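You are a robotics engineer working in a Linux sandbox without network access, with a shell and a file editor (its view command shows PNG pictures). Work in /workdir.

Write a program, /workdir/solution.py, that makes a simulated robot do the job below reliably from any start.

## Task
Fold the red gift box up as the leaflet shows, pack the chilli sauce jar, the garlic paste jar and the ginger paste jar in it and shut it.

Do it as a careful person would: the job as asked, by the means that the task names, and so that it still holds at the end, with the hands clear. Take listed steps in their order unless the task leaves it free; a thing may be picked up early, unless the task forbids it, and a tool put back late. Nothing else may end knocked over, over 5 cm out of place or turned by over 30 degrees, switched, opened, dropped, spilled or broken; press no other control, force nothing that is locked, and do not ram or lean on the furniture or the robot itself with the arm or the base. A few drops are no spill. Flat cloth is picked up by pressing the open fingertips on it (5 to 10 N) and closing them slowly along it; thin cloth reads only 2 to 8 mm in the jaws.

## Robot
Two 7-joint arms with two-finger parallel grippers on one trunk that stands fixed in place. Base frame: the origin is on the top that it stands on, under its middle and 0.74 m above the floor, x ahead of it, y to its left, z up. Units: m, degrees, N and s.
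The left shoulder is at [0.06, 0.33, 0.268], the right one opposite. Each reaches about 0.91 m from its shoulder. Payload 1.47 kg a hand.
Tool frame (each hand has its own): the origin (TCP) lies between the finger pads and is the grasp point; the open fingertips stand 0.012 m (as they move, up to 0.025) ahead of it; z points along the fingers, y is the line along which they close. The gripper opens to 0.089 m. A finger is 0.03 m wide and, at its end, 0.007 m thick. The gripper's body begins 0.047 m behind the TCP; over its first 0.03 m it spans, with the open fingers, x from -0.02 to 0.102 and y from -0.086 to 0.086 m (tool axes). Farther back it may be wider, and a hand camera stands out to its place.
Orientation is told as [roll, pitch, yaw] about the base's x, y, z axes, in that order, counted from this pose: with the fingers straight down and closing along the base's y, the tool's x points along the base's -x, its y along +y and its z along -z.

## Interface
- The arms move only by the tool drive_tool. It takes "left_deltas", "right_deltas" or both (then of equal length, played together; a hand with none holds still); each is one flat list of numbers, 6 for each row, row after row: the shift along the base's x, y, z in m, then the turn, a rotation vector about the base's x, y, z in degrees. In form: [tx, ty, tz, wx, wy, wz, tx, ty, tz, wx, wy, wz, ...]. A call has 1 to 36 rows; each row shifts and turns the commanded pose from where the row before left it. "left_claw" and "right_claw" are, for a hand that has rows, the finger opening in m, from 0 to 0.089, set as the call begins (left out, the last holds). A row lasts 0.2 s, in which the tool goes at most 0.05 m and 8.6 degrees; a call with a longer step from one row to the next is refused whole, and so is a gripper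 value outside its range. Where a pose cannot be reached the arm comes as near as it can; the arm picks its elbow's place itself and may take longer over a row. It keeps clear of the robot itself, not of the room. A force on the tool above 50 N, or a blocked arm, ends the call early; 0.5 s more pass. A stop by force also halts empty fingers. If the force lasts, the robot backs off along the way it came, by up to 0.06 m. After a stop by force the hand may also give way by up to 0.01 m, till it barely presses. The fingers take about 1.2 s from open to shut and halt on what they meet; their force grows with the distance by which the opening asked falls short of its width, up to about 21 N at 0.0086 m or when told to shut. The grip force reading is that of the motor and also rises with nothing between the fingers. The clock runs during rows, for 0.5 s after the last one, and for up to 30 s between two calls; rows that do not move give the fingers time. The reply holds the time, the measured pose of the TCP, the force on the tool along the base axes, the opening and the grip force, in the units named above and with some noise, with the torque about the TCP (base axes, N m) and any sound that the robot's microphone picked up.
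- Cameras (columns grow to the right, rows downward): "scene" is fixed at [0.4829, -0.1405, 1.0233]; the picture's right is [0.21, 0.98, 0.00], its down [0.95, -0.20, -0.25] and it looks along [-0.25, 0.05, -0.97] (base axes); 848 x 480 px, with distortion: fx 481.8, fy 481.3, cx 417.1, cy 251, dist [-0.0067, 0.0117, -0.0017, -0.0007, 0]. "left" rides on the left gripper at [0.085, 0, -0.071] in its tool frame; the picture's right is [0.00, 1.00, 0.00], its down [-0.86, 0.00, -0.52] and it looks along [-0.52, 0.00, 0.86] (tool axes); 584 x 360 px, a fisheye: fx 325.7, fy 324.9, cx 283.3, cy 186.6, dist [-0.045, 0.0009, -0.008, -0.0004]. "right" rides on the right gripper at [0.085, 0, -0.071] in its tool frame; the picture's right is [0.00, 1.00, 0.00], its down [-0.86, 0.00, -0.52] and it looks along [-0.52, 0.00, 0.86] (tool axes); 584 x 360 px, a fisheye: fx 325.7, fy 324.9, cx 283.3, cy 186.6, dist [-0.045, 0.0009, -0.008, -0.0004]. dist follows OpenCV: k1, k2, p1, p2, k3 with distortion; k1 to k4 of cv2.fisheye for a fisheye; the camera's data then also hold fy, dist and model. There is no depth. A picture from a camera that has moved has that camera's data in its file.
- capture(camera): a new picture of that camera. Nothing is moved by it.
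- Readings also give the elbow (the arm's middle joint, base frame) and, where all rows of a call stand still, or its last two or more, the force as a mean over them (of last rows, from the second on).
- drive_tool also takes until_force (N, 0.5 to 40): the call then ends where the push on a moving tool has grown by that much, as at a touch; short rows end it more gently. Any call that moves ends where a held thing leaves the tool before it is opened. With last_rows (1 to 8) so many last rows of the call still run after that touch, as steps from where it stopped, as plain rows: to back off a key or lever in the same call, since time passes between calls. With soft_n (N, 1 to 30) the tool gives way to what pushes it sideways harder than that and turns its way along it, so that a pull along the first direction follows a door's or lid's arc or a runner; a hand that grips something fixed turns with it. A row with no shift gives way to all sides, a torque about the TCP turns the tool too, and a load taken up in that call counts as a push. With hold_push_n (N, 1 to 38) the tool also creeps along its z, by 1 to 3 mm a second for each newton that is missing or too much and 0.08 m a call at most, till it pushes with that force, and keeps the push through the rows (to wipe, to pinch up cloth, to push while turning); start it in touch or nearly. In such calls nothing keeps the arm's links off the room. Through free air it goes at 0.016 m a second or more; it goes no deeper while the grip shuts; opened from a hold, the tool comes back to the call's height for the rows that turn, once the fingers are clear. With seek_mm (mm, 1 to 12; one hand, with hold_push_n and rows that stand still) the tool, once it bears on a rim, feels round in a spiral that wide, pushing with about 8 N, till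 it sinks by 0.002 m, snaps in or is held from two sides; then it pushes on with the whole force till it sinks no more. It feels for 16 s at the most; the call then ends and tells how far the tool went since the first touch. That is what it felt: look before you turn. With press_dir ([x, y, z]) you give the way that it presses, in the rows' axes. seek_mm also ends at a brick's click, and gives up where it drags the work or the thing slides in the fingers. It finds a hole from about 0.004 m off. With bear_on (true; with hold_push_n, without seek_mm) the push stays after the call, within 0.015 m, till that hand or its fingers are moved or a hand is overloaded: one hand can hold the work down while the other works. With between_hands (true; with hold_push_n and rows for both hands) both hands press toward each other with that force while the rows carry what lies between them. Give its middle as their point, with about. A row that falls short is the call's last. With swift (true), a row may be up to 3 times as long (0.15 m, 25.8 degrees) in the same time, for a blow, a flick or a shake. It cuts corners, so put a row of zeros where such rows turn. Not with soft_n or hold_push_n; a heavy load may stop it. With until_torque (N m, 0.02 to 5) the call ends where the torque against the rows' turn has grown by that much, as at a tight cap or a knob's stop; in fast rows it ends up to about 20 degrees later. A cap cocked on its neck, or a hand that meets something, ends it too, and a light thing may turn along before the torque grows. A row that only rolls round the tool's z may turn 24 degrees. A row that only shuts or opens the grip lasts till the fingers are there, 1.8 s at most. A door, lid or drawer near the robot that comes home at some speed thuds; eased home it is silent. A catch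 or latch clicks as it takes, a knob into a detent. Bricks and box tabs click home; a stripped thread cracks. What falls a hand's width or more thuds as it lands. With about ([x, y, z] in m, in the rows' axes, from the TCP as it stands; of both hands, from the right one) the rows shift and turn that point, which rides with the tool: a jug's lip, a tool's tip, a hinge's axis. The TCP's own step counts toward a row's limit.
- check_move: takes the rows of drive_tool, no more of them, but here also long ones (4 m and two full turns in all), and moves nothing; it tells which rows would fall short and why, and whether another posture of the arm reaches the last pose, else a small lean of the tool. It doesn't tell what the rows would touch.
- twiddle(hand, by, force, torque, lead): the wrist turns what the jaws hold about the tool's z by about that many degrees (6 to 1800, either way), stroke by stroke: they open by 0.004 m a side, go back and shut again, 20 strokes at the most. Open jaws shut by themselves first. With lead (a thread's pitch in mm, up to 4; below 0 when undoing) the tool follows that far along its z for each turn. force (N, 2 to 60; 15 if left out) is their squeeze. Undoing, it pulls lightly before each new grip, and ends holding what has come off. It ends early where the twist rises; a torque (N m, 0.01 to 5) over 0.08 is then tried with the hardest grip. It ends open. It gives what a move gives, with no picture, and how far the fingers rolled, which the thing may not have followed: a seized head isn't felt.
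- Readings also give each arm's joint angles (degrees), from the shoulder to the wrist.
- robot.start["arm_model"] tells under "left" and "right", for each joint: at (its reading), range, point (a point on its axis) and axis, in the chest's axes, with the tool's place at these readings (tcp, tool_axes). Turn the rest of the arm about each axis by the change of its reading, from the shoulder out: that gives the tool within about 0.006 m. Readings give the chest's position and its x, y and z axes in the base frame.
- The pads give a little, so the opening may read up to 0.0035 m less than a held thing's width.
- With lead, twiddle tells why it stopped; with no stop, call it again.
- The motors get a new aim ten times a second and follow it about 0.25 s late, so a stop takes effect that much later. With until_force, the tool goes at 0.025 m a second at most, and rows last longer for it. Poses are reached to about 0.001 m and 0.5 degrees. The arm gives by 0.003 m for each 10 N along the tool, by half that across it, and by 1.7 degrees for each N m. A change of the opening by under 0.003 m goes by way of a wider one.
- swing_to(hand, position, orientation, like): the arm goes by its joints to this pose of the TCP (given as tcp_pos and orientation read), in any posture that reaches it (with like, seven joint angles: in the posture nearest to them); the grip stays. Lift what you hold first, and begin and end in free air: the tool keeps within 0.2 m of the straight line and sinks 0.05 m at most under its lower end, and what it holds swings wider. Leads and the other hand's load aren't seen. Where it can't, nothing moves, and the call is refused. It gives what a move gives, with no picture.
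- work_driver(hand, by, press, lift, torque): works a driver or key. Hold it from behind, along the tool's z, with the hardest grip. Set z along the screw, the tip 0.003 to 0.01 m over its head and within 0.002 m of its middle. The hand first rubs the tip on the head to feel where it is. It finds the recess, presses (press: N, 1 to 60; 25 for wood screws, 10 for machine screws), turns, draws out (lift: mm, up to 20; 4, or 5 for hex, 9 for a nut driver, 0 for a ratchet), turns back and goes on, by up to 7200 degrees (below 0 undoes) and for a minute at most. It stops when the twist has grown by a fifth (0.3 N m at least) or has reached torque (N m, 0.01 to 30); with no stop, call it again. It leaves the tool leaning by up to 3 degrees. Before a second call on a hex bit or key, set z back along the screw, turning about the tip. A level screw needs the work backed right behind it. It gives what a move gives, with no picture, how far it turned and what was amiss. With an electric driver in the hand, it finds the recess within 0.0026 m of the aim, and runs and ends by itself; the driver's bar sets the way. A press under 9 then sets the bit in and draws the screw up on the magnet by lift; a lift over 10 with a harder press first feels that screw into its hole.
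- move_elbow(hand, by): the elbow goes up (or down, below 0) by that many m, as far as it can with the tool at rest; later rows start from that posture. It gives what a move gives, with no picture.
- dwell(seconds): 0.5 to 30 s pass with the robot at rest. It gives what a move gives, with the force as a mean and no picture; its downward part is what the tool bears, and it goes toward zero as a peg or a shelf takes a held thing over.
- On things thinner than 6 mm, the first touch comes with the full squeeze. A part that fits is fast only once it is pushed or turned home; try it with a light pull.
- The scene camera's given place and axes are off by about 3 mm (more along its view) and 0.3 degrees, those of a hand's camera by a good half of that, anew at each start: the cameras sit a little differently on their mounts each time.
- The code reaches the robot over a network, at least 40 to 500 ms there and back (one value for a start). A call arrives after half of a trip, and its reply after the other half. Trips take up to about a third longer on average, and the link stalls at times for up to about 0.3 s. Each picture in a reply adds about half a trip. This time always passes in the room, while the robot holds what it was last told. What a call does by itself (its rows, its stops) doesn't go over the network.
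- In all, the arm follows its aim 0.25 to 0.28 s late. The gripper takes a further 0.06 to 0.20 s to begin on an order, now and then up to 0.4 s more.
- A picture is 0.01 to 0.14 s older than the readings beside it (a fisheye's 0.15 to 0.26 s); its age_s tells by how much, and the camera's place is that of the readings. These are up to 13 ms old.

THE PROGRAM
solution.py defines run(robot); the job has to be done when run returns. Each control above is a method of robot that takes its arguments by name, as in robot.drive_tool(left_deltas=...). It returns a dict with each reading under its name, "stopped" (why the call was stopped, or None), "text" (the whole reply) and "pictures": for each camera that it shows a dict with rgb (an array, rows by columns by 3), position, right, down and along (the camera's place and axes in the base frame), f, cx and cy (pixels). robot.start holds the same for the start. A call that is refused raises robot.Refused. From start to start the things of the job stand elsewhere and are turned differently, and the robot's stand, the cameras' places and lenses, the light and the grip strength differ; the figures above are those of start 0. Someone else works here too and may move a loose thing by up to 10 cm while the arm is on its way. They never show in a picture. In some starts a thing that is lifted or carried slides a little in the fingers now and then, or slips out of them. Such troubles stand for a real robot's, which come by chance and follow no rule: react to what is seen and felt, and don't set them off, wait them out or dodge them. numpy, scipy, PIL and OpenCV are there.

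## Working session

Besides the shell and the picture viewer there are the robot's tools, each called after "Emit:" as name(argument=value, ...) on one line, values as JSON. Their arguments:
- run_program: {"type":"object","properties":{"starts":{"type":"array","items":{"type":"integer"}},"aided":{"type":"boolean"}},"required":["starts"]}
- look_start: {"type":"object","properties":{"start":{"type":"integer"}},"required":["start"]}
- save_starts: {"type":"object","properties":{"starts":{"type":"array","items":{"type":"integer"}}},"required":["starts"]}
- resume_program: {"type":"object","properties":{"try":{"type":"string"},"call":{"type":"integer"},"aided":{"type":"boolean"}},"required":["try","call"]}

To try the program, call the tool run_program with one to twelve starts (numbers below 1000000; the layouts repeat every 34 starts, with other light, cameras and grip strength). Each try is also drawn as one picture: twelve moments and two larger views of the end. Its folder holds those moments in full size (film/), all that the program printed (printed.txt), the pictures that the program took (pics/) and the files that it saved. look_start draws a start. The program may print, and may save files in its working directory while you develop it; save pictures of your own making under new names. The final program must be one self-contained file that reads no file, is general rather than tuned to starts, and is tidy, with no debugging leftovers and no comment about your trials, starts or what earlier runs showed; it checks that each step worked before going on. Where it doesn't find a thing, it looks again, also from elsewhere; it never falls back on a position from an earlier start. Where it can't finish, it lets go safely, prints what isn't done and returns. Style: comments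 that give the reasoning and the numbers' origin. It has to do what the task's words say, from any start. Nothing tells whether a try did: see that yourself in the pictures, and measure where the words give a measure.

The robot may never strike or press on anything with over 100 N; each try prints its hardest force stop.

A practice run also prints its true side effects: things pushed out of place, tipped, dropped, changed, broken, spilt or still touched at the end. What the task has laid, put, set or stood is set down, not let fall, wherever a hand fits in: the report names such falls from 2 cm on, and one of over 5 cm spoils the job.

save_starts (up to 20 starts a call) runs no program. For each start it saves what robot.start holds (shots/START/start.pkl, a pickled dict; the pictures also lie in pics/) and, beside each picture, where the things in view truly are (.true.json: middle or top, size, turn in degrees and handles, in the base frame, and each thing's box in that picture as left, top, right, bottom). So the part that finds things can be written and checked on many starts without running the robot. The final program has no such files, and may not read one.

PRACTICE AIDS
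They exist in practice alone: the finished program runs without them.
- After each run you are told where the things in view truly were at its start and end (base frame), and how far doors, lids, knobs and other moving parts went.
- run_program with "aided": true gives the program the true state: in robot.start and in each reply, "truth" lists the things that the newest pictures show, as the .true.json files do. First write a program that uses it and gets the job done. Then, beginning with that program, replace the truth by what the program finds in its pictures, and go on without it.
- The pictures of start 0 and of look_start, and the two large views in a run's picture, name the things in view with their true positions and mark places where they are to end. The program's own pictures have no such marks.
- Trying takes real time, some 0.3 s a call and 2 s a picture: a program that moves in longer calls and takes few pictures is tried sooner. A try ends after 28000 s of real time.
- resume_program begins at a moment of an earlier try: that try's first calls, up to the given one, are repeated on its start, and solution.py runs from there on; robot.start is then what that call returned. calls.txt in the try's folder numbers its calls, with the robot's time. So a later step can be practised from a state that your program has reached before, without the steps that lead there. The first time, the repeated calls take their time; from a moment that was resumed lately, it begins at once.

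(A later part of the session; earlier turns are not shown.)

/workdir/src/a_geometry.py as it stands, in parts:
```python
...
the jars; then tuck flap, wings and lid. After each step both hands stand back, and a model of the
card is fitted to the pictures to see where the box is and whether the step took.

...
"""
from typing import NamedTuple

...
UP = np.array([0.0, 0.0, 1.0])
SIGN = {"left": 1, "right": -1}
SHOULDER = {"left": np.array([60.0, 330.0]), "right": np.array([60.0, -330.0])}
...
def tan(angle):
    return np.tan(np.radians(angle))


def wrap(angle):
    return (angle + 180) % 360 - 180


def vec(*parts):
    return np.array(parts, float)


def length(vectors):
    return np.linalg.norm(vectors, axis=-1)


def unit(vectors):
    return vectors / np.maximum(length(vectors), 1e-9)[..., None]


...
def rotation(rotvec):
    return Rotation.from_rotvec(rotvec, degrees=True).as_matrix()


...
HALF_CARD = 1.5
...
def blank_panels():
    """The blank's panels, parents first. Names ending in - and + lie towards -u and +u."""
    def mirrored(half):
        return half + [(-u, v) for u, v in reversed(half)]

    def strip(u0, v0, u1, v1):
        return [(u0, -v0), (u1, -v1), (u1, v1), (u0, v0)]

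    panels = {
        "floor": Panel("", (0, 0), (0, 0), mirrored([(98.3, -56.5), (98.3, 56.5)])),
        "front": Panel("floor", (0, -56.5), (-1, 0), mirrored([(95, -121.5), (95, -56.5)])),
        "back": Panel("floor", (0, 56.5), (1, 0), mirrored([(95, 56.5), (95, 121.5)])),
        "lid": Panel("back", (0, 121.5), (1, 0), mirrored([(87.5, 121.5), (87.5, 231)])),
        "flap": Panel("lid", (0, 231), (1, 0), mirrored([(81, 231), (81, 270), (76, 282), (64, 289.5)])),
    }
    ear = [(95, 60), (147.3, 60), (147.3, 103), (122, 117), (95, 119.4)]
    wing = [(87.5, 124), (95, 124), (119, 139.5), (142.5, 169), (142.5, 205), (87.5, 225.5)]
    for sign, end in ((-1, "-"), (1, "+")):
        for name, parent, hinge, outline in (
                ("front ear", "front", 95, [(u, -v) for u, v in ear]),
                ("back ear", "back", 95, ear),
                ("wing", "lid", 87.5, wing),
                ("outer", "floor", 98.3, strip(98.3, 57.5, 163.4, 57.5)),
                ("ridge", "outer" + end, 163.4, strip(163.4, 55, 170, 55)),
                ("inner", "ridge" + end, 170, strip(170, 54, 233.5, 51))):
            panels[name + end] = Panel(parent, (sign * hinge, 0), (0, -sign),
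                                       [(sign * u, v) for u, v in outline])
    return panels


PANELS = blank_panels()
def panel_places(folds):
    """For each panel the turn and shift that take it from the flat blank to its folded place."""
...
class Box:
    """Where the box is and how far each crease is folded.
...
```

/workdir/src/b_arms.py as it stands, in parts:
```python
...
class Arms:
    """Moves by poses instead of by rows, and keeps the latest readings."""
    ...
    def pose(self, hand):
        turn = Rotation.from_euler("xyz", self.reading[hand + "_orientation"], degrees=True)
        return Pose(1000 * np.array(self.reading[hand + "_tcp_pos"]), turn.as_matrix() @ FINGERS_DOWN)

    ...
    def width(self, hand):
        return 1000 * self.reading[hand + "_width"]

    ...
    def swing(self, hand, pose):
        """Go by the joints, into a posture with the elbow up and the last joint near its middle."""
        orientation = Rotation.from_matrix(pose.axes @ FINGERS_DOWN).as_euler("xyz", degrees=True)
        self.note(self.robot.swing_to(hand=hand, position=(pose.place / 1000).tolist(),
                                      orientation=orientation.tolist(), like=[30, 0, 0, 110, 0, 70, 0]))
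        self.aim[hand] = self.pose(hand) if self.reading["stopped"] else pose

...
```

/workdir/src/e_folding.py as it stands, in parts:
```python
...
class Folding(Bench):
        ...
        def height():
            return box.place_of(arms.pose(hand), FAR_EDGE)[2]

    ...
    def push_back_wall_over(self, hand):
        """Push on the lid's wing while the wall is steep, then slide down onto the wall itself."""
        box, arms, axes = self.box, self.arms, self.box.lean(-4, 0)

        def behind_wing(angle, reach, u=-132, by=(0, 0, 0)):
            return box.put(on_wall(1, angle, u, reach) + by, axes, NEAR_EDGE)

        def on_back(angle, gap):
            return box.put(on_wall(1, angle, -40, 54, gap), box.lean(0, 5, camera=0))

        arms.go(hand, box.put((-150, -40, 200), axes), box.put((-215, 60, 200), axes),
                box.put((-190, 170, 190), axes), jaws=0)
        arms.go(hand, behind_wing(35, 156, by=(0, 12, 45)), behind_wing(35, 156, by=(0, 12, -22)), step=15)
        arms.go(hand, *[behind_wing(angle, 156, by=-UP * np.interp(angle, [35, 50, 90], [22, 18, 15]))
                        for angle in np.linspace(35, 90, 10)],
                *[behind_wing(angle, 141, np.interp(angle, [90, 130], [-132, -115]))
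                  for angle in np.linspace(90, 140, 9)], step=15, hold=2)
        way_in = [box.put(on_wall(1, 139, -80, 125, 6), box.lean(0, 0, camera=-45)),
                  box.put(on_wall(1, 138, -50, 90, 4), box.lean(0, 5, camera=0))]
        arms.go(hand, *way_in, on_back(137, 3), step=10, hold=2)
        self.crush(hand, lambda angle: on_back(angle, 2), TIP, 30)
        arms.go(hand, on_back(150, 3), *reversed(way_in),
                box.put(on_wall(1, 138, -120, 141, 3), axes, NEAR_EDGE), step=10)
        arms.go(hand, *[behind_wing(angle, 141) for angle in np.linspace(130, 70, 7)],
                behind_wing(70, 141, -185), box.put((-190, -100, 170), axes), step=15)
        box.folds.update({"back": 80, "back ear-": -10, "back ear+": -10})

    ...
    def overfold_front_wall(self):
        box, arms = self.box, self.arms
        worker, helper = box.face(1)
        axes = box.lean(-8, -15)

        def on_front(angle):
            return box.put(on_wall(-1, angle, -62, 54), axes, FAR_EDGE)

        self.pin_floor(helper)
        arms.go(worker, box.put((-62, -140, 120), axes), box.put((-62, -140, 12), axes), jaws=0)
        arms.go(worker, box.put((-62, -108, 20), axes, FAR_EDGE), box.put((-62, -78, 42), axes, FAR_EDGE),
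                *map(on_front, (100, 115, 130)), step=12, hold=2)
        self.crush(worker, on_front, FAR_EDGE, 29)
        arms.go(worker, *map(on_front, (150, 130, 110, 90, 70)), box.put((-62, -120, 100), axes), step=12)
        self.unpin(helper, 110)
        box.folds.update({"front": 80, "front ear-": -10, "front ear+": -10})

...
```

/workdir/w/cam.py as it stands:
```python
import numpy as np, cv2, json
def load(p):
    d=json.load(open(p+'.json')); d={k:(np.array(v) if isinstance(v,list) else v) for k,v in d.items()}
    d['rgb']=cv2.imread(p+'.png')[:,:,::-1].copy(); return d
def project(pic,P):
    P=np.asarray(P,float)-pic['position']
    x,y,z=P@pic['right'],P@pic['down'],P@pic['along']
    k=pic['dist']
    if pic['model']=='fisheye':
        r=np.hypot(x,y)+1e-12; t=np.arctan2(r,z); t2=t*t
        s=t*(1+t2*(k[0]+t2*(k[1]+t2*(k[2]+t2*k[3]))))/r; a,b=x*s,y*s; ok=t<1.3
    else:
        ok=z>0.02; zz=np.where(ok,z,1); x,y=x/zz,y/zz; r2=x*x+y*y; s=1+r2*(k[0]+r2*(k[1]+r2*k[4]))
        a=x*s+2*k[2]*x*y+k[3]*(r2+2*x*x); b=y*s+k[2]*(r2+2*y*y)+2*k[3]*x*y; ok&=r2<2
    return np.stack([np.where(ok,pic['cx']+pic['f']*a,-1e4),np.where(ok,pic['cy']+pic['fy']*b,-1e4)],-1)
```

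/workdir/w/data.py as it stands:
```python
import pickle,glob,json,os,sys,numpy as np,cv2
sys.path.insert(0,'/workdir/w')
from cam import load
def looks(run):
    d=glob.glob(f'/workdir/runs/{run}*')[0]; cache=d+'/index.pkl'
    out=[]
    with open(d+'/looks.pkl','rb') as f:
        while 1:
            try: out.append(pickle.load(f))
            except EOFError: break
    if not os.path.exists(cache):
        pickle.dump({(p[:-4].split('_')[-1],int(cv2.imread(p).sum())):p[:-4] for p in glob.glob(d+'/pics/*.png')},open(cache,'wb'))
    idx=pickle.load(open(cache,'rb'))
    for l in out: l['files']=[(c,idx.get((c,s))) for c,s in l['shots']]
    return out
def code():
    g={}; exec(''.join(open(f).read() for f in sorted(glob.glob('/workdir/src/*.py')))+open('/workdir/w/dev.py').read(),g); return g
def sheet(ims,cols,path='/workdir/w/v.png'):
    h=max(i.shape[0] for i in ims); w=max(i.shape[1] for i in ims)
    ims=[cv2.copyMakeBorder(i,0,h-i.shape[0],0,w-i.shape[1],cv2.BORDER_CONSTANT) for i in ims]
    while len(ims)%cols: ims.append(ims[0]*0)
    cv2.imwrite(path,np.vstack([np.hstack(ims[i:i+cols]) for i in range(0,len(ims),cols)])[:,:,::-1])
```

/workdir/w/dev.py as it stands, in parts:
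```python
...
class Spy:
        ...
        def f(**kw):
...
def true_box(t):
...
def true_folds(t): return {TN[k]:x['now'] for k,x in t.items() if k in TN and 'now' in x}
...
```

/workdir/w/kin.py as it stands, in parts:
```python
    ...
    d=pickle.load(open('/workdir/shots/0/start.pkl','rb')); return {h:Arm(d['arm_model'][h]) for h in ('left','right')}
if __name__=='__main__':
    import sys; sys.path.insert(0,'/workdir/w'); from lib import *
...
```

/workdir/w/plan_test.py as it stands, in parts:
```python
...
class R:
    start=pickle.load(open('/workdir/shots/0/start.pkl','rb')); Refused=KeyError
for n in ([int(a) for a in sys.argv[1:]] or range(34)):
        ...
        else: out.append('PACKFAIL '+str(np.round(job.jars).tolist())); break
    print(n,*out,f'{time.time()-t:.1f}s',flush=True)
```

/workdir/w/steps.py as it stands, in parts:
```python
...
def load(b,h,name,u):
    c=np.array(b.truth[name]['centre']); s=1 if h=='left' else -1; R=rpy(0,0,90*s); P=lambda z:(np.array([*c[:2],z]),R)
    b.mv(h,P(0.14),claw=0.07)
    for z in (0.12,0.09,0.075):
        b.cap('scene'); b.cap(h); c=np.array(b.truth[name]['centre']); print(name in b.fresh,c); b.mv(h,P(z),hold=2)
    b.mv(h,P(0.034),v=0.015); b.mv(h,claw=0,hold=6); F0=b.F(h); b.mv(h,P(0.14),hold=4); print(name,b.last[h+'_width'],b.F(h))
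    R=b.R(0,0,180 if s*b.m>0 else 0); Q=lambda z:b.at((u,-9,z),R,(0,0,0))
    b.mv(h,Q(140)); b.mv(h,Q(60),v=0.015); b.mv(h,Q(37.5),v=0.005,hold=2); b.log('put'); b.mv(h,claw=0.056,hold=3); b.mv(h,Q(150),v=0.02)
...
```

View /workdir/w/v.png

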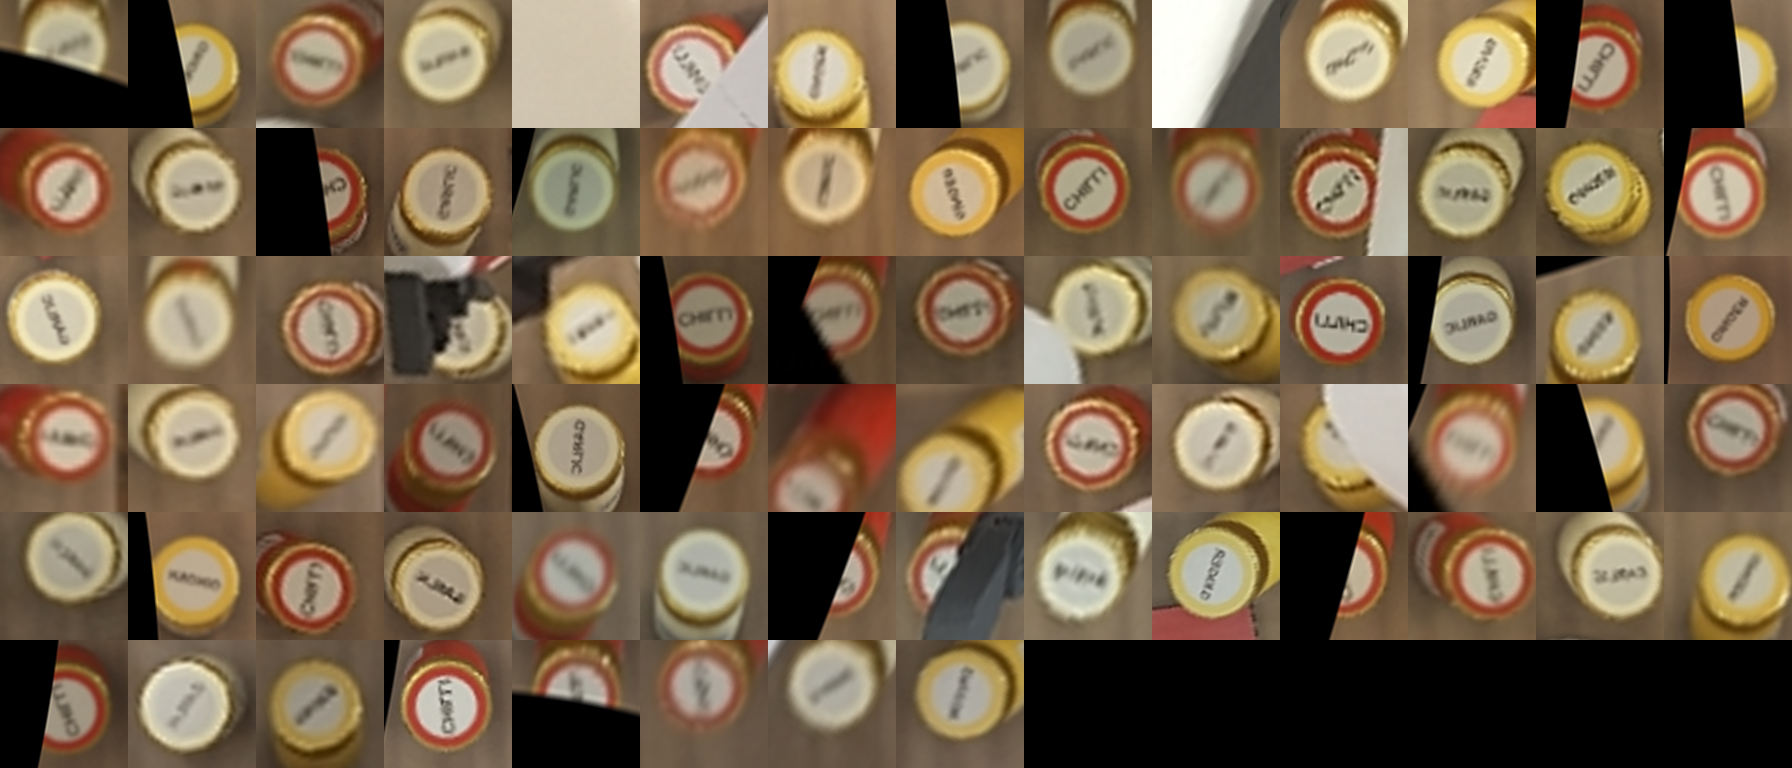

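```bash
cd /workdir && cat > src/c_eyes.py <<'E'
# ------------------------------------------------------------------------------------------------
# Seeing
# ------------------------------------------------------------------------------------------------

JAR_RADIUS, JAR_HEIGHT = 23.0, 40.0
# The arms' bases, the post's foot and its bracket: (x, y), radius, height.
ROBOT_COLUMNS = ((SHOULDER["left"], 66, 350), (SHOULDER["right"], 66, 350),
                 (vec(-15, 0), 52, 900), (vec(30, 0), 30, 130))
# Redness is log(red / green), which shade hardly changes: card 0.6 to 0.9, table and cut edges 0.1 to 0.3.
RED = 0.47
# How far a camera may sit off its given place and axes, as the robot's description tells.
MOUNT_ERROR = {"left": [1.8] * 3 + [0.18] * 3, "right": [1.8] * 3 + [0.18] * 3, "scene": [3] * 3 + [0.3] * 3}
FOLD_RANGE = {"front": (0, 110), "back": (0, 110), "lid": (-10, 95), "flap": (-10, 110),
              "front ear": (-35, 125), "back ear": (-35, 125), "wing": (-10, 100)}


def edge_points(outline, spacing):
    """Points round a convex outline, and the outward normal at each."""
    corners = np.array(outline, float)
    points, normals = [], []
    for a, b in zip(corners, np.roll(corners, -1, axis=0)):
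        normal = unit(vec(b[1] - a[1], a[0] - b[0]))
        count = max(1, int(length(b - a) / spacing))
        points += [a + (b - a) * (k + 0.5) / count for k in range(count)]
        normals += [normal * np.sign(normal @ (a - corners.mean(axis=0)))] * count
    return np.array(points), np.array(normals)


class Blank:
    """Sample points of the flat blank, each with the number of its panel."""

    def __init__(self):
        self.names = list(PANELS)
        self.sides = [edge_points(panel.outline, np.inf) for panel in PANELS.values()]
        rims = [edge_points(panel.outline, 8) for panel in PANELS.values()]
        self.rim, self.outward = (np.vstack(part) for part in zip(*rims))
        self.rim_panel = np.concatenate([[k] * len(points) for k, (points, _) in enumerate(rims)])
        self.is_cut = self.panel_at(self.rim + self.outward) < 0  # and not a crease
        grid = np.mgrid[-231:232:21, -110:290:20].reshape(2, -1).T.astype(float)
        self.faces = grid[self.panel_at(grid) >= 0]
        self.face_panel = self.panel_at(self.faces)
        # carries[j, k]: panel k turns with the crease of panel j
        self.carries = np.eye(len(PANELS), dtype=bool)
        for k, panel in enumerate(PANELS.values()):
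            if panel.parent:
                self.carries[:, k] |= self.carries[:, self.names.index(panel.parent)]

    def covers(self, k, points):
        middles, normals = self.sides[k]
        return (points @ normals.T <= (middles * normals).sum(axis=1)).all(axis=1)

    def panel_at(self, points):
        return np.max([np.where(self.covers(k, points), k, -1) for k in range(len(self.names))], axis=0)


BLANK = Blank()


class Card:
    """The blank as it is placed and folded, in the base frame."""

    def __init__(self, centre, yaw, folds):
        turn, places = rotation(UP * yaw), panel_places(folds)
        self.turns = np.array([turn @ places[name][0] for name in PANELS])
        self.shifts = np.array([centre + turn @ places[name][1] for name in PANELS])

    def way(self, panels, flat, z=0.0):
        return np.einsum("nij,nj->ni", self.turns[panels], np.c_[flat, np.broadcast_to(z, len(flat))])

    def place(self, panels, flat, z=HALF_CARD):
        return self.way(panels, flat, z) + self.shifts[panels]

    def first_hit(self, eye, points):
        """Where each line of sight first meets card, as a share of the way to its point; or inf."""
        nearest = np.full(len(points), np.inf)
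        for k, (turn, shift) in enumerate(zip(self.turns, self.shifts)):
            start, rays = (eye - shift) @ turn, (points - eye) @ turn
            share = (HALF_CARD - start[2]) / np.where(rays[:, 2] == 0, 1e-9, rays[:, 2])
            hit = (share > 0) & BLANK.covers(k, start[:2] + share[:, None] * rays[:, :2])
            nearest = np.where(hit, np.minimum(nearest, share), nearest)
        return nearest

    def edges(self, view):
        """The places at which this camera should see red end: at the box's outline, and on both
        sides of a brown cut edge. Gives their panels, points and one pixel's step off the red."""
        panels, flat, outward = (np.concatenate([a, a]) for a in (BLANK.rim_panel, BLANK.rim, BLANK.outward))
        face = np.repeat([-1.0, 1.0], len(BLANK.rim))  # underside, then top
        points = self.place(panels, flat, HALF_CARD * (1 + face))
        outward, normal = self.way(panels, outward), self.turns[panels, :, 2] * face[:, None]
        rays = points - view.place
        across = unit(np.cross(np.cross(outward, normal), rays))
        pixel = length(rays) / view.picture["f"]
        cut_width = -2 * HALF_CARD * dot(normal, across) / pixel
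        shows_cut = np.tile(BLANK.is_cut, 2) & (dot(outward, rays) < 0) & (abs(cut_width) > 1.3)
        steps = across * (pixel * np.sign(np.where(shows_cut, cut_width, dot(outward, across))))[:, None]
        keep = np.flatnonzero((shows_cut | (dot(normal, rays) < 0)) & (view.read(view.usable, points) > 0.99))
        at, inside, outside = np.split(self.first_hit(view.place, np.vstack(
            [points[keep] + k * steps[keep] for k in (0, -3, 4)])), 3)
        keep = keep[(at > 1 - 3 / length(rays[keep])) & np.isfinite(inside) & (shows_cut[keep] | np.isinf(outside))]
        return panels[keep], points[keep], steps[keep]


class View:
    """One picture and its camera."""

    def __init__(self, camera, picture, mount, hidden_by=()):
        self.camera, self.picture, self.mount = camera, picture, mount
        self.colours = np.log(cv2.GaussianBlur(picture["rgb"].astype(np.float32), (0, 0), 0.6) + 6)
        self.redness = self.colours[..., 0] - self.colours[..., 1]
        blind = (picture["rgb"].max(axis=2) < 3).astype(np.uint8)  # beyond the lens's circle
        for corners in hidden_by:
            cv2.fillConvexPoly(blind, cv2.convexHull(self.project(corners).astype(np.int32)), 1)
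        self.usable = 1 - cv2.dilate(blind, np.ones((7, 7), np.uint8)).astype(np.float32)

    @property
    def place(self):
        return 1000 * np.array(self.picture["position"]) + self.axes @ self.mount[:3]

    @property
    def axes(self):
        return np.column_stack([self.picture[k] for k in ("right", "down", "along")]) @ rotation(self.mount[3:])

    def project(self, points):
        picture, k = self.picture, self.picture["dist"]
        x, y, z = np.moveaxis((points - self.place) @ self.axes, -1, 0)
        radius = np.hypot(x, y) + 1e-9
        angle = np.minimum(np.arctan2(radius, z), 1.35)
        if picture["model"] == "fisheye":
            a, b = (angle * np.polyval([*k[::-1], 1], angle ** 2) * c / radius for c in (x, y))
        else:
            x, y = (np.tan(np.minimum(angle, 1)) * c / radius for c in (x, y))
            r2 = x * x + y * y
            scale = np.polyval([k[4], k[1], k[0], 1], r2)
            a = x * scale + 2 * k[2] * x * y + k[3] * (r2 + 2 * x * x)
            b = y * scale + 2 * k[3] * x * y + k[2] * (r2 + 2 * y * y)
        return np.stack([picture["cx"] + picture["f"] * a, picture["cy"] + picture["fy"] * b], axis=-1)

    def read(self, image, points):
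        """The image's values at these points of the room; 0 outside the picture."""
        pixels = np.atleast_2d(self.project(points)).astype(np.float32)
        if not pixels.size:
            return np.zeros(points.shape[:-1])
        values = cv2.remap(image, pixels.reshape(-1, pixels.shape[-2], 2), None, cv2.INTER_LINEAR)
        return values.reshape(points.shape[:-1] + image.shape[2:])

    def find_edges(self, points, steps, reach):
        """How many pixels off each point red ends, within `reach`, and how sharply: 0 to 1."""
        offsets = np.arange(-reach - 2, reach + 2.1, 0.5)
        lines = points[:, None] + offsets[:, None] * steps[:, None]
        # Three lines side by side even out the dashes of the corrugation.
        along = np.cross(steps, unit(points - self.place))[:, None]
        profile = np.mean([self.read(self.redness, lines + k * along) for k in (-2, 0, 2)], axis=0)
        usable = self.read(self.usable, lines) > 0.99
        drop = (profile[:, 2:-6] - profile[:, 6:-2]) * (profile[:, :-8] > RED) * usable[:, :-8] * usable[:, 8:]
        offsets = offsets[4:-4]
        best = np.argmax(np.minimum(drop, 0.25) + drop / 4 - 0.12 * (offsets / reach) ** 2, axis=1)
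        near = np.maximum(drop, 0) ** 2 * (abs(offsets - offsets[best, None]) < 1.6) + 1e-12
        return near @ offsets / near.sum(axis=1), np.clip((drop[np.arange(len(drop)), best] - 0.05) / 0.12, 0, 1)


def finger_corners(pose, width):
    """The corners of the fingers and their links, which hide the middle of the hand's own picture."""
    def block(*ranges):
        return pose.place + np.array(np.meshgrid(*ranges)).reshape(3, -1).T @ pose.axes.T

    links = np.interp(width, [0, 89], [50, 86])
    return [corners for s in (1, -1) for corners in (
        block((-15, 15), (s * width / 2, s * (width / 2 + 12)), (-25, 24)),
        np.vstack([block((-15, 15), (s * width / 2, s * (width / 2 + 20)), (-15,)),
                   block((-15, 15), (0, s * links), (-50,))]))]


class Eyes:
    def __init__(self, robot, arms):
        self.robot, self.arms = robot, arms
        self.mounts = {camera: np.zeros(6) for camera in MOUNT_ERROR}  # shift and turn, in its own axes

    def look(self, cameras=("left", "right", "scene")):
        return [View(camera, self.robot.capture(camera=camera)["pictures"][camera], self.mounts[camera],
                     finger_corners(self.arms.pose(camera), self.arms.width(camera)) if camera in SIGN else ())
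                for camera in cameras]

    # --- the box ---------------------------------------------------------------------------------

    def fit(self, box, views, reaches, ignored=(), mounts=False):
        """Shift, turn and fold the model till its edges lie on those in the pictures (Gauss-Newton).
        Returns the number of edge points in view and the share of them that was found."""
        loose = [name for name in PANELS if name.rstrip("+-") in FOLD_RANGE and abs(box.folds[name]) > 3]
        cameras = list(MOUNT_ERROR) if mounts else []
        spread = vec(40, 40, 15, *[6] * len(loose), *[e for camera in cameras for e in MOUNT_ERROR[camera]])
        gone = np.zeros(len(spread))
        unseen = BLANK.carries[[BLANK.names.index(name) for name in ignored]].any(axis=0)
        for reach in reaches:
            card = Card(box.centre, box.yaw, box.folds)
            matrix, pull, found = np.diag(spread ** -2), -gone / spread ** 2, []
            for view in views:
                panels, points, steps = card.edges(view)
                panels, points, steps = (a[~unseen[panels]] for a in (panels, points, steps))
                if not len(panels):
                    continue
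                offsets, sharpness = view.find_edges(points, steps, reach)
                slopes = self.slopes(card, box, view, panels, points, steps, loose, cameras)
                # Neighbouring points err together, so each counts as if it were 2 pixels off.
                weights = sharpness / (1 + (offsets / (0.3 * reach)) ** 2) / 2 ** 2
                matrix += slopes.T @ (slopes * weights[:, None])
                pull += slopes.T @ (offsets * weights)
                found += list((sharpness > 0.5) & (abs(offsets) < 2))
            change = np.linalg.solve(matrix, pull)
            gone += change
            box.centre, box.yaw = box.centre + vec(*change[:2], 0), box.yaw + change[2]
            for name, turn in zip(loose, change[3:]):
                box.folds[name] += turn
            for camera, part in zip(cameras, change[3 + len(loose):].reshape(-1, 6)):
                self.mounts[camera] += part
        return len(found), np.mean(found) if found else 0.0

    @staticmethod
    def slopes(card, box, view, panels, points, steps, loose, cameras):
        """How many pixels each edge point moves for one mm or degree of each unknown."""
        per_mm = steps / dot(steps, steps)[:, None]

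        def turning(axis, about):
            return np.radians(dot(np.cross(axis, points - about), per_mm))

        columns = [per_mm[:, 0], per_mm[:, 1], turning(UP, box.centre)]
        for name in loose:
            k, panel = BLANK.names.index(name), PANELS[name]
            columns.append(turning(card.way([k], [panel.axis]), card.place([k], [panel.hinge]))
                           * BLANK.carries[k, panels])
        for camera in cameras:
            own = -1.0 * (camera == view.camera)
            columns += [own * per_mm @ axis for axis in view.axes.T]
            columns += [own * turning(axis, view.place) for axis in view.axes.T]
        return np.column_stack(columns)

    @staticmethod
    def evidence(card, views):
        """Edges that are found speak for a model; missing ones, and card where nothing is red, against it."""
        total = 0.0
        for view in views:
            _, points, steps = card.edges(view)
            if len(points):
                total += (view.find_edges(points, steps, 2.5)[1] - 0.4).sum()
            faces = card.place(BLANK.face_panel, BLANK.faces)
            total -= ((view.read(view.redness, faces) < RED) * view.read(view.usable, faces)).sum()
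        return total

    def locate(self, box, views, unsure=()):
        """Refine a place that is known to some 10 mm; unsure folds are tried over their whole range."""
        views = [view for view in views if view.camera in SIGN]
        self.fit(box, views, (14, 14, 9, 6), ignored=unsure)
        for name in unsure:
            least, most = FOLD_RANGE[name.rstrip("+-")]
            # The lid's far end moves fast, so the creases that carry it are tried in finer steps.
            angles = np.arange(least, most + 1, 2 if name in ("back", "lid") else 4)
            box.folds[name] = max(angles, key=lambda angle: self.evidence(
                Card(box.centre, box.yaw, {**box.folds, name: angle}), views))
        self.count, self.share = self.fit(box, views, (9, 6, 4, 3, 3))
        return self.count > 60 and self.share > 0.5

    def search(self, box, views, spacing=6):
        """The place and yaw, anywhere on the table, at which most of the model falls on red."""
        faces = Card(np.zeros(3), 0, box.folds).place(BLANK.face_panel, BLANK.faces)
        levels = np.round(faces[:, 2] / 12).astype(int)
        margin = 330 // spacing  # no part of the blank is farther from its middle
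        x, y = np.mgrid[-330:780:spacing, -690:690:spacing]
        red = {}
        for level in set(levels):
            points = np.stack([x, y, np.full(x.shape, max(12 * level, 3))], axis=-1)
            red[level] = sum(np.where(view.read(view.redness, points) > RED, 1, -0.5)
                             * view.read(view.usable, points) for view in views).astype(np.float32)
        rows, columns = x.shape[0] - 2 * margin, x.shape[1] - 2 * margin
        best = []
        for yaw in range(0, 360, 3):
            cells = np.round(faces @ rotation(UP * yaw)[:2].T / spacing).astype(int) + margin
            score = sum(red[level][i:i + rows, j:j + columns] for (i, j), level in zip(cells, levels))
            i, j = np.add(np.unravel_index(score.argmax(), score.shape), margin)
            best.append((score.max(), x[i, j], y[i, j], yaw))
        _, *centre, yaw = max(best)
        return vec(*centre, 0), box.yaw + wrap(yaw - box.yaw)

    def find_box(self, box, views, unsure=()):
        box.centre, box.yaw = self.search(box, views)
        return self.locate(box, views, unsure)

    def calibrate(self, box, views):
        """Seen from several sides, the flat blank shows how each camera really sits on its mount."""
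        self.fit(box, views, (8, 6, 4, 3, 3, 3), mounts=True)

    def has_moved(self, box, views):
        """Whether the pictures fit the box much better at a place over 7 mm from where it is thought to be."""
        views = [view for view in views if view.camera in SIGN]
        there = copy.deepcopy(box)
        count, share = self.fit(there, views, (14, 9, 6, 3))
        if count > 25 and share < 0.45:
            there.centre, there.yaw = self.search(there, views)
            self.fit(there, views, (14, 9, 6, 3))
        gain = (self.evidence(Card(there.centre, there.yaw, there.folds), views)
                - self.evidence(Card(box.centre, box.yaw, there.folds), views))
        return gain > 15 and length(there.centre - box.centre) + 2 * abs(there.yaw - box.yaw) > 7

E
python3 - <<'E'
p='/workdir/src/a_geometry.py'; s=open(p).read()
s=s.replace("from typing import NamedTuple","import copy\nfrom typing import NamedTuple")
s=s.replace('''def unit(vectors):''','''def dot(a, b):
    return (a * b).sum(axis=-1)


def unit(vectors):''')
open(p,'w').write(s)
E
cat > w/vt.py <<'E'
# offline vision test on recorded looks: vt.py RUN [draw indexes]
import sys,time; sys.path.insert(0,'/workdir/w')
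from data import *
g=code(); globals().update({k:v for k,v in g.items() if not k.startswith('__')})
class FakeRobot:
    def __init__(s): s.start=pickle.load(open('/workdir/shots/0/start.pkl','rb'))
    def capture(s,camera): return {'pictures':{camera:load(dict(s.l['files'])[camera])}}
def setup():
    r=FakeRobot(); arms=Arms(r); return r,arms,Eyes(r,arms)
def views_of(l,r,arms,E):
    r.l=l; arms.reading=l['reading']; return E.look([c for c,f in l['files']])
def draw(box,v):
    im=v.picture['rgb'].copy(); im[v.usable<.5]//=2; im=cv2.resize(im,None,fx=1.5,fy=1.5)
    _,P,S=Card(box.centre,box.yaw,box.folds).edges(v)
    if len(P):
        o,s=v.find_edges(P,S,3)
        for p,a,b in zip(v.project(P),o,s): cv2.circle(im,tuple(np.round((p+.5)*1.5*8-4).astype(int)),12,(0,255,0) if b>.5 and abs(a)<2 else (0,80,255),-1,cv2.LINE_AA,3)
    return im
UNS={'1':('front',),'2':('back','front'),'3':('back',),'4':('front',),'5':('back ear-','front ear-'),'6':('back ear+','front ear+'),'10':('flap',),'11':('lid',)}
if __name__=='__main__':
    r,arms,E=setup(); ims=[]; rng=np.random.default_rng(0); show=[a for a in sys.argv[2:]]; T={}
    for run in sys.argv[1].split(','):
        L=looks(run); S=[l for l in L if l['tag']=='survey']
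        if S:
            V=sum((views_of(l,r,arms,E) for l in S),[]); [T.update(l['truth']) for l in S]; c,yaw=true_box(T)
            box=Box((0,0),0); t=time.time(); ok=E.find_box(box,V); print('find',ok,(box.centre-c).round(1)[:2],round(box.yaw-yaw,2),E.count,round(E.share,2),f'{time.time()-t:.1f}s')
            E.calibrate(box,V); print('calib',(box.centre-c).round(1)[:2],round(box.yaw-yaw,2),{k:m.round(1).tolist() for k,m in E.mounts.items()})
        for i,l in enumerate(L):
            T.update(l['truth'])
            if l['tag']=='survey' or len(l['files'])<2 or not true_box(l['truth']): continue
            V=views_of(l,r,arms,E); c,yaw=true_box(l['truth']); tf=true_folds(l['truth']); watch=min(arms.pose(h).place[2] for h in SIGN)>240
            box=Box(c+np.r_[rng.normal(0,3,2),0],yaw+rng.normal(0,1.5)); box.folds.update(l['folds']); uns=UNS.get(l['tag'],()) if watch else ()
            t=time.time()
            if not watch:
                b0=Box(c,yaw); b0.folds.update(l['folds']); b1=Box(c+rng.normal(0,1,3)*[30,30,0],yaw+rng.normal(0,5)); b1.folds.update(l['folds']); mv=f"moved {E.has_moved(b0,V):d}{E.has_moved(b1,V):d}({length(b1.centre-c):.0f})"
            ok=E.locate(box,V,uns)
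            print(run[:3],i,l['tag'],'W' if watch else mv,ok,(box.centre-c).round(1)[:2],round(box.yaw-yaw,1),E.count,round(E.share,2),' '.join(f"{k}={box.folds[k]:.0f}/{tf.get(k,np.nan):.0f}" for k in box.folds if k in uns or abs(box.folds[k]-tf.get(k,np.nan))>4),f'{time.time()-t:.1f}s')
            if f'{run[:3]}:{i}' in show: ims+=[draw(box,v) for v in V[:2]]
    if ims: sheet(ims,2)
E
python3 w/vt.py 053_start12,054_start12,055_start12 053:9 053:19 055:4
```

```text
find True [1.1 0.2] -0.03 1068 0.76 0.3s
calib [-0.6  0.2] 0.02 {'left': [0.4, 1.4, 3.4, -0.0, 0.0, -0.2], 'right': [-0.3, 1.0, -1.3, -0.2, -0.0, -0.1], 'scene': [0.8, -0.9, 2.3, 0.2, 0.1, 0.1]}
053 5 0 W True [-0.3  0.3] 0.1 415 0.76  0.1s
053 6 1 moved 01(48) True [-1.   0.3] 0.1 196 0.79  0.3s
053 7 1 W True [-0.5  0.3] 0.0 451 0.86 front=56/55 0.3s
053 8 2 moved 01(19) True [-0.7  0.3] 0.0 197 0.76  0.1s
053 9 2 W True [-1.  -0.2] -0.1 382 0.93 front=27/26 back=86/nan 0.7s
053 10 4 moved 01(36) True [-0.5 -0.3] -0.2 264 0.71  0.4s
053 11 4 W True [-0.6  0.2] 0.0 563 0.94 front=86/85 0.3s
053 12 5 moved 00(20) True [-1.1 -0.3] -0.1 380 0.77  0.4s
053 13 5 W True [-0.3  0.3] -0.3 525 0.94 front ear-=-9/-10 back ear-=-13/-13 0.7s
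053 14 5 moved 01(73) True [0.5 0.7] -0.2 387 0.83  0.4s
053 15 5 W True [-0.4  0.6] 0.1 506 0.91 front ear-=91/90 back ear-=89/88 0.7s
053 16 6 moved 01(25) True [-0.1  0.3] 0.1 320 0.75  0.1s
053 17 6 W True [-0.3  0. ] -0.2 545 0.86 front ear+=-3/-10 back ear+=-14/-13 0.7s
053 18 6 moved 01(62) True [ 0.1 -0.2] -0.4 355 0.83 front ear-=85/90 0.4s
053 19 6 W True [-0.6  0. ] -0.1 492 0.88 front ear+=92/91 back ear+=89/88 0.7s
053 20 7 moved 01(34) True [-0.6  0.3] -0.3 427 0.81 front ear-=96/90 0.4s
053 21 7 W True [-0.6  0. ] -0.1 504 0.92  0.1s
053 22 7 moved 01(43) True [-0.5  0.3] -0.3 409 0.89  0.4s
053 23 7 W True [-0.3 -0. ] 0.1 488 0.91  0.1s
053 24 7 moved 01(18) True [-0.8  0.4] 0.0 403 0.87  0.5s
053 25 7 W True [-0.6 -0.1] 0.1 485 0.93  0.1s
053 26 7 moved 01(28) True [-0.5  0.2] 0.0 398 0.9  0.5s
053 27 7 W True [-0.4  0.2] -0.2 479 0.93  0.1s
054 0 7 moved 01(48) True [-0.   1.2] -0.3 325 0.84  0.4s
054 1 7 moved 00(43) True [0.2 0.5] 0.1 321 0.75 front ear-=96/90 0.4s
054 2 7 W True [0.1 0.5] -0.2 550 0.89 front ear+=84/90 0.1s
054 3 8 moved 01(40) True [ 0.3 -0.2] -0.3 444 0.77  0.5s
054 4 8 moved 01(16) True [ 0.9 -0.6] 0.1 335 0.81 front ear-=95/90 back ear+=85/90 0.2s
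054 5 8 W True [0.4 0. ] 0.1 568 0.85 front ear-=85/90 0.1s
054 6 9 W True [0.4 0. ] 0.1 569 0.86  0.1s
054 8 9 W True [ 0.4 -0.2] 0.1 565 0.86 front ear-=85/90 0.1s
054 10 9 W True [ 0.5 -0.2] 0.1 553 0.87 back ear-=77/90 back ear+=73/90 0.1s
054 12 9 W True [ 0.6 -0.2] 0.2 539 0.87 front ear-=85/90 front ear+=84/90 0.1s
054 13 10 moved 01(17) True [ 0.6 -0.3] 0.1 449 0.77  0.2s
054 14 10 W True [ 0.7 -0. ] 0.2 544 0.86 flap=-11/-1 front ear-=83/90 front ear+=84/90 0.4s
054 15 10 moved 01(30) True [ 0.6 -0.5] 0.1 448 0.8 back ear+=81/90 0.5s
054 16 10 W True [ 0.9 -0. ] 0.2 544 0.87 flap=-11/-1 front ear-=85/90 front ear+=85/90 0.4s
054 17 10 moved 01(19) True [ 0.8 -0.4] 0.1 447 0.8  0.2s
054 18 10 W True [0.5 0.1] 0.2 540 0.89 flap=-11/-1 front ear-=85/90 front ear+=84/90 0.4s
054 19 10 moved 01(33) True [ 0.5 -0.3] 0.0 467 0.75  0.5s
054 20 10 W True [0.6 0. ] 0.1 545 0.87 flap=-11/-1 front ear-=84/90 front ear+=84/90 0.4s
055 0 10 W True [0.8 0. ] 0.1 556 0.86 flap=-11/-1 front ear-=84/90 ridge-=82/88 inner-=98/91 front ear+=85/90 0.4s
055 1 10 moved 01(15) True [ 0.9 -0. ] 0.1 398 0.79  0.2s
055 2 10 W True [0.1 0. ] -0.1 554 0.86 flap=61/59 front ear-=85/90 front ear+=85/90 0.4s
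055 3 11 moved 01(17) True [-0.   0.2] -0.2 384 0.78 back ear-=82/89 back ear+=82/90 0.2s
055 4 11 W True [0.4 0.2] 0.1 565 0.84 lid=84/91 front ear-=84/90 front ear+=85/90 0.6s
```

View /workdir/w/v.png

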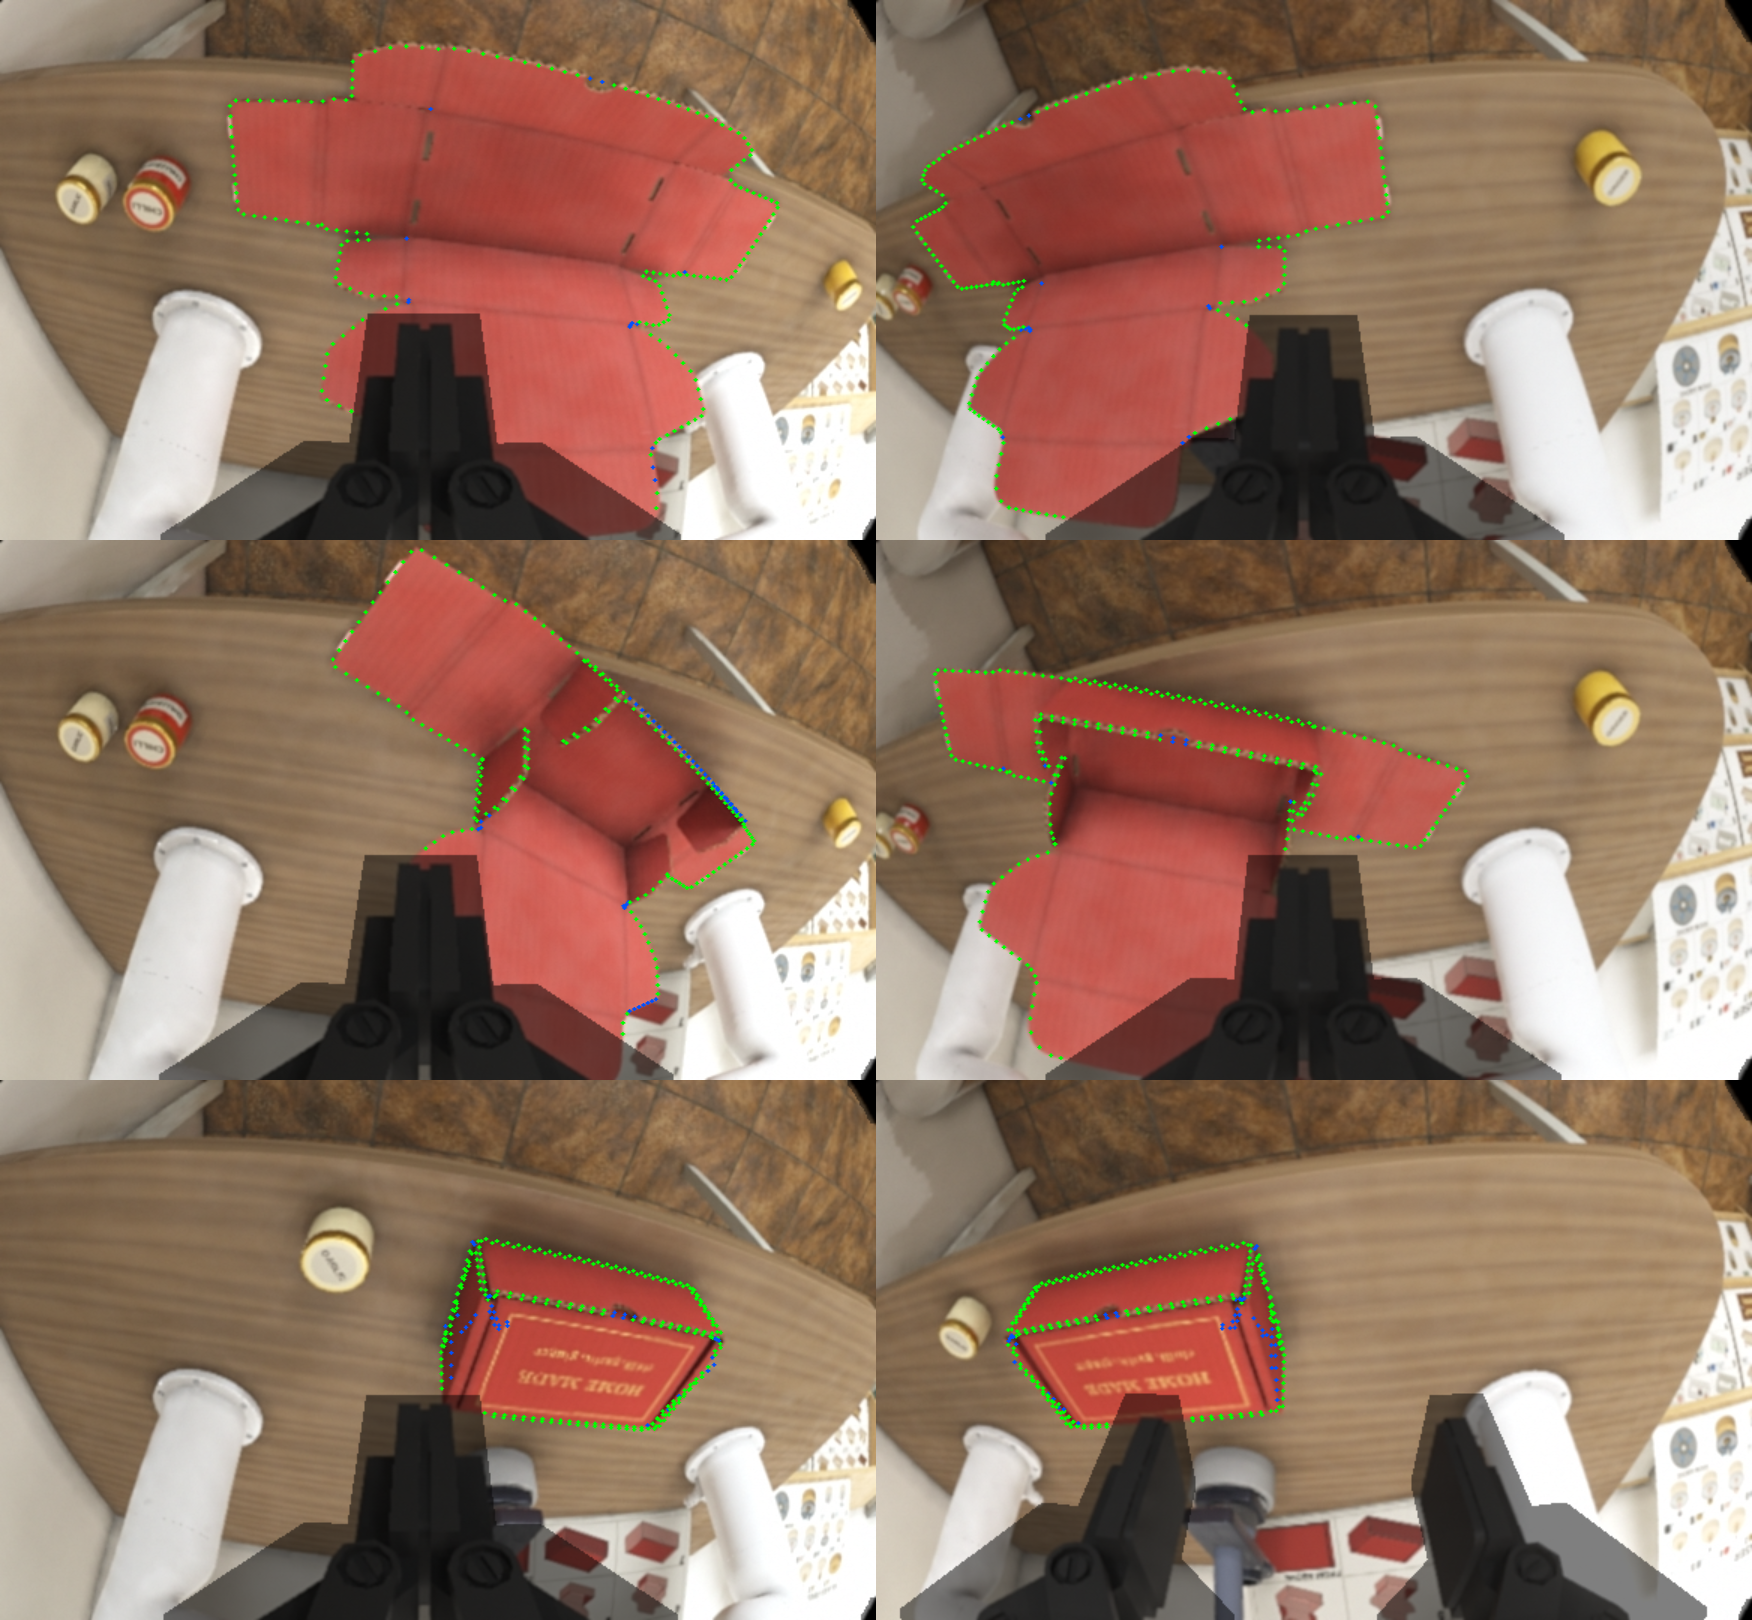

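```bash
cd /workdir && cat > /tmp/fr.py <<'E'
import sys; sys.argv=['x']; exec(open('/workdir/w/vt.py').read().split("if __name__")[0])
r,arms,E=setup(); E.mounts['left'][:]=[0.4,1.4,3.4,0,0,-.2]; E.mounts['right'][:]=[-.3,1,-1.3,-.2,0,-.1]
l=looks('055_start12')[4]; V=views_of(l,r,arms,E); c,yaw=true_box(l['truth']); f=dict(l['folds']); f.update(true_folds(l['truth']))
card=Card(c,yaw,f); U,W=np.meshgrid(np.arange(-95,95,.25),np.arange(115,240,.25)); P=card.place([BLANK.names.index('lid')]*U.size,np.c_[U.ravel(),W.ravel()],0).reshape(*U.shape,3)
ims=[]
for v in V[:2]:
    R=v.read(v.redness,P); ims.append(v.read(v.picture['rgb'],P))
    a=R[(W[:,0]>150)&(W[:,0]<205)].mean(0); b=np.median(R[:,abs(U[0])<60],1); u=U[0]; w=W[:,0]
    print([u[m][a[m].argmin()] for m in ((u>-84)&(u<-66),(u>66)&(u<84))],[w[m][b[m].argmin()] for m in ((w>124)&(w<145),(w>210)&(w<229))],a.min())
E
python3 /tmp/fr.py
```

```text
[np.float64(-75.75), np.float64(76.25)] [np.float64(130.75), np.float64(220.0)] 0.51221806
[np.float64(-75.25), np.float64(76.5)] [np.float64(130.5), np.float64(218.75)] 0.45949247
```

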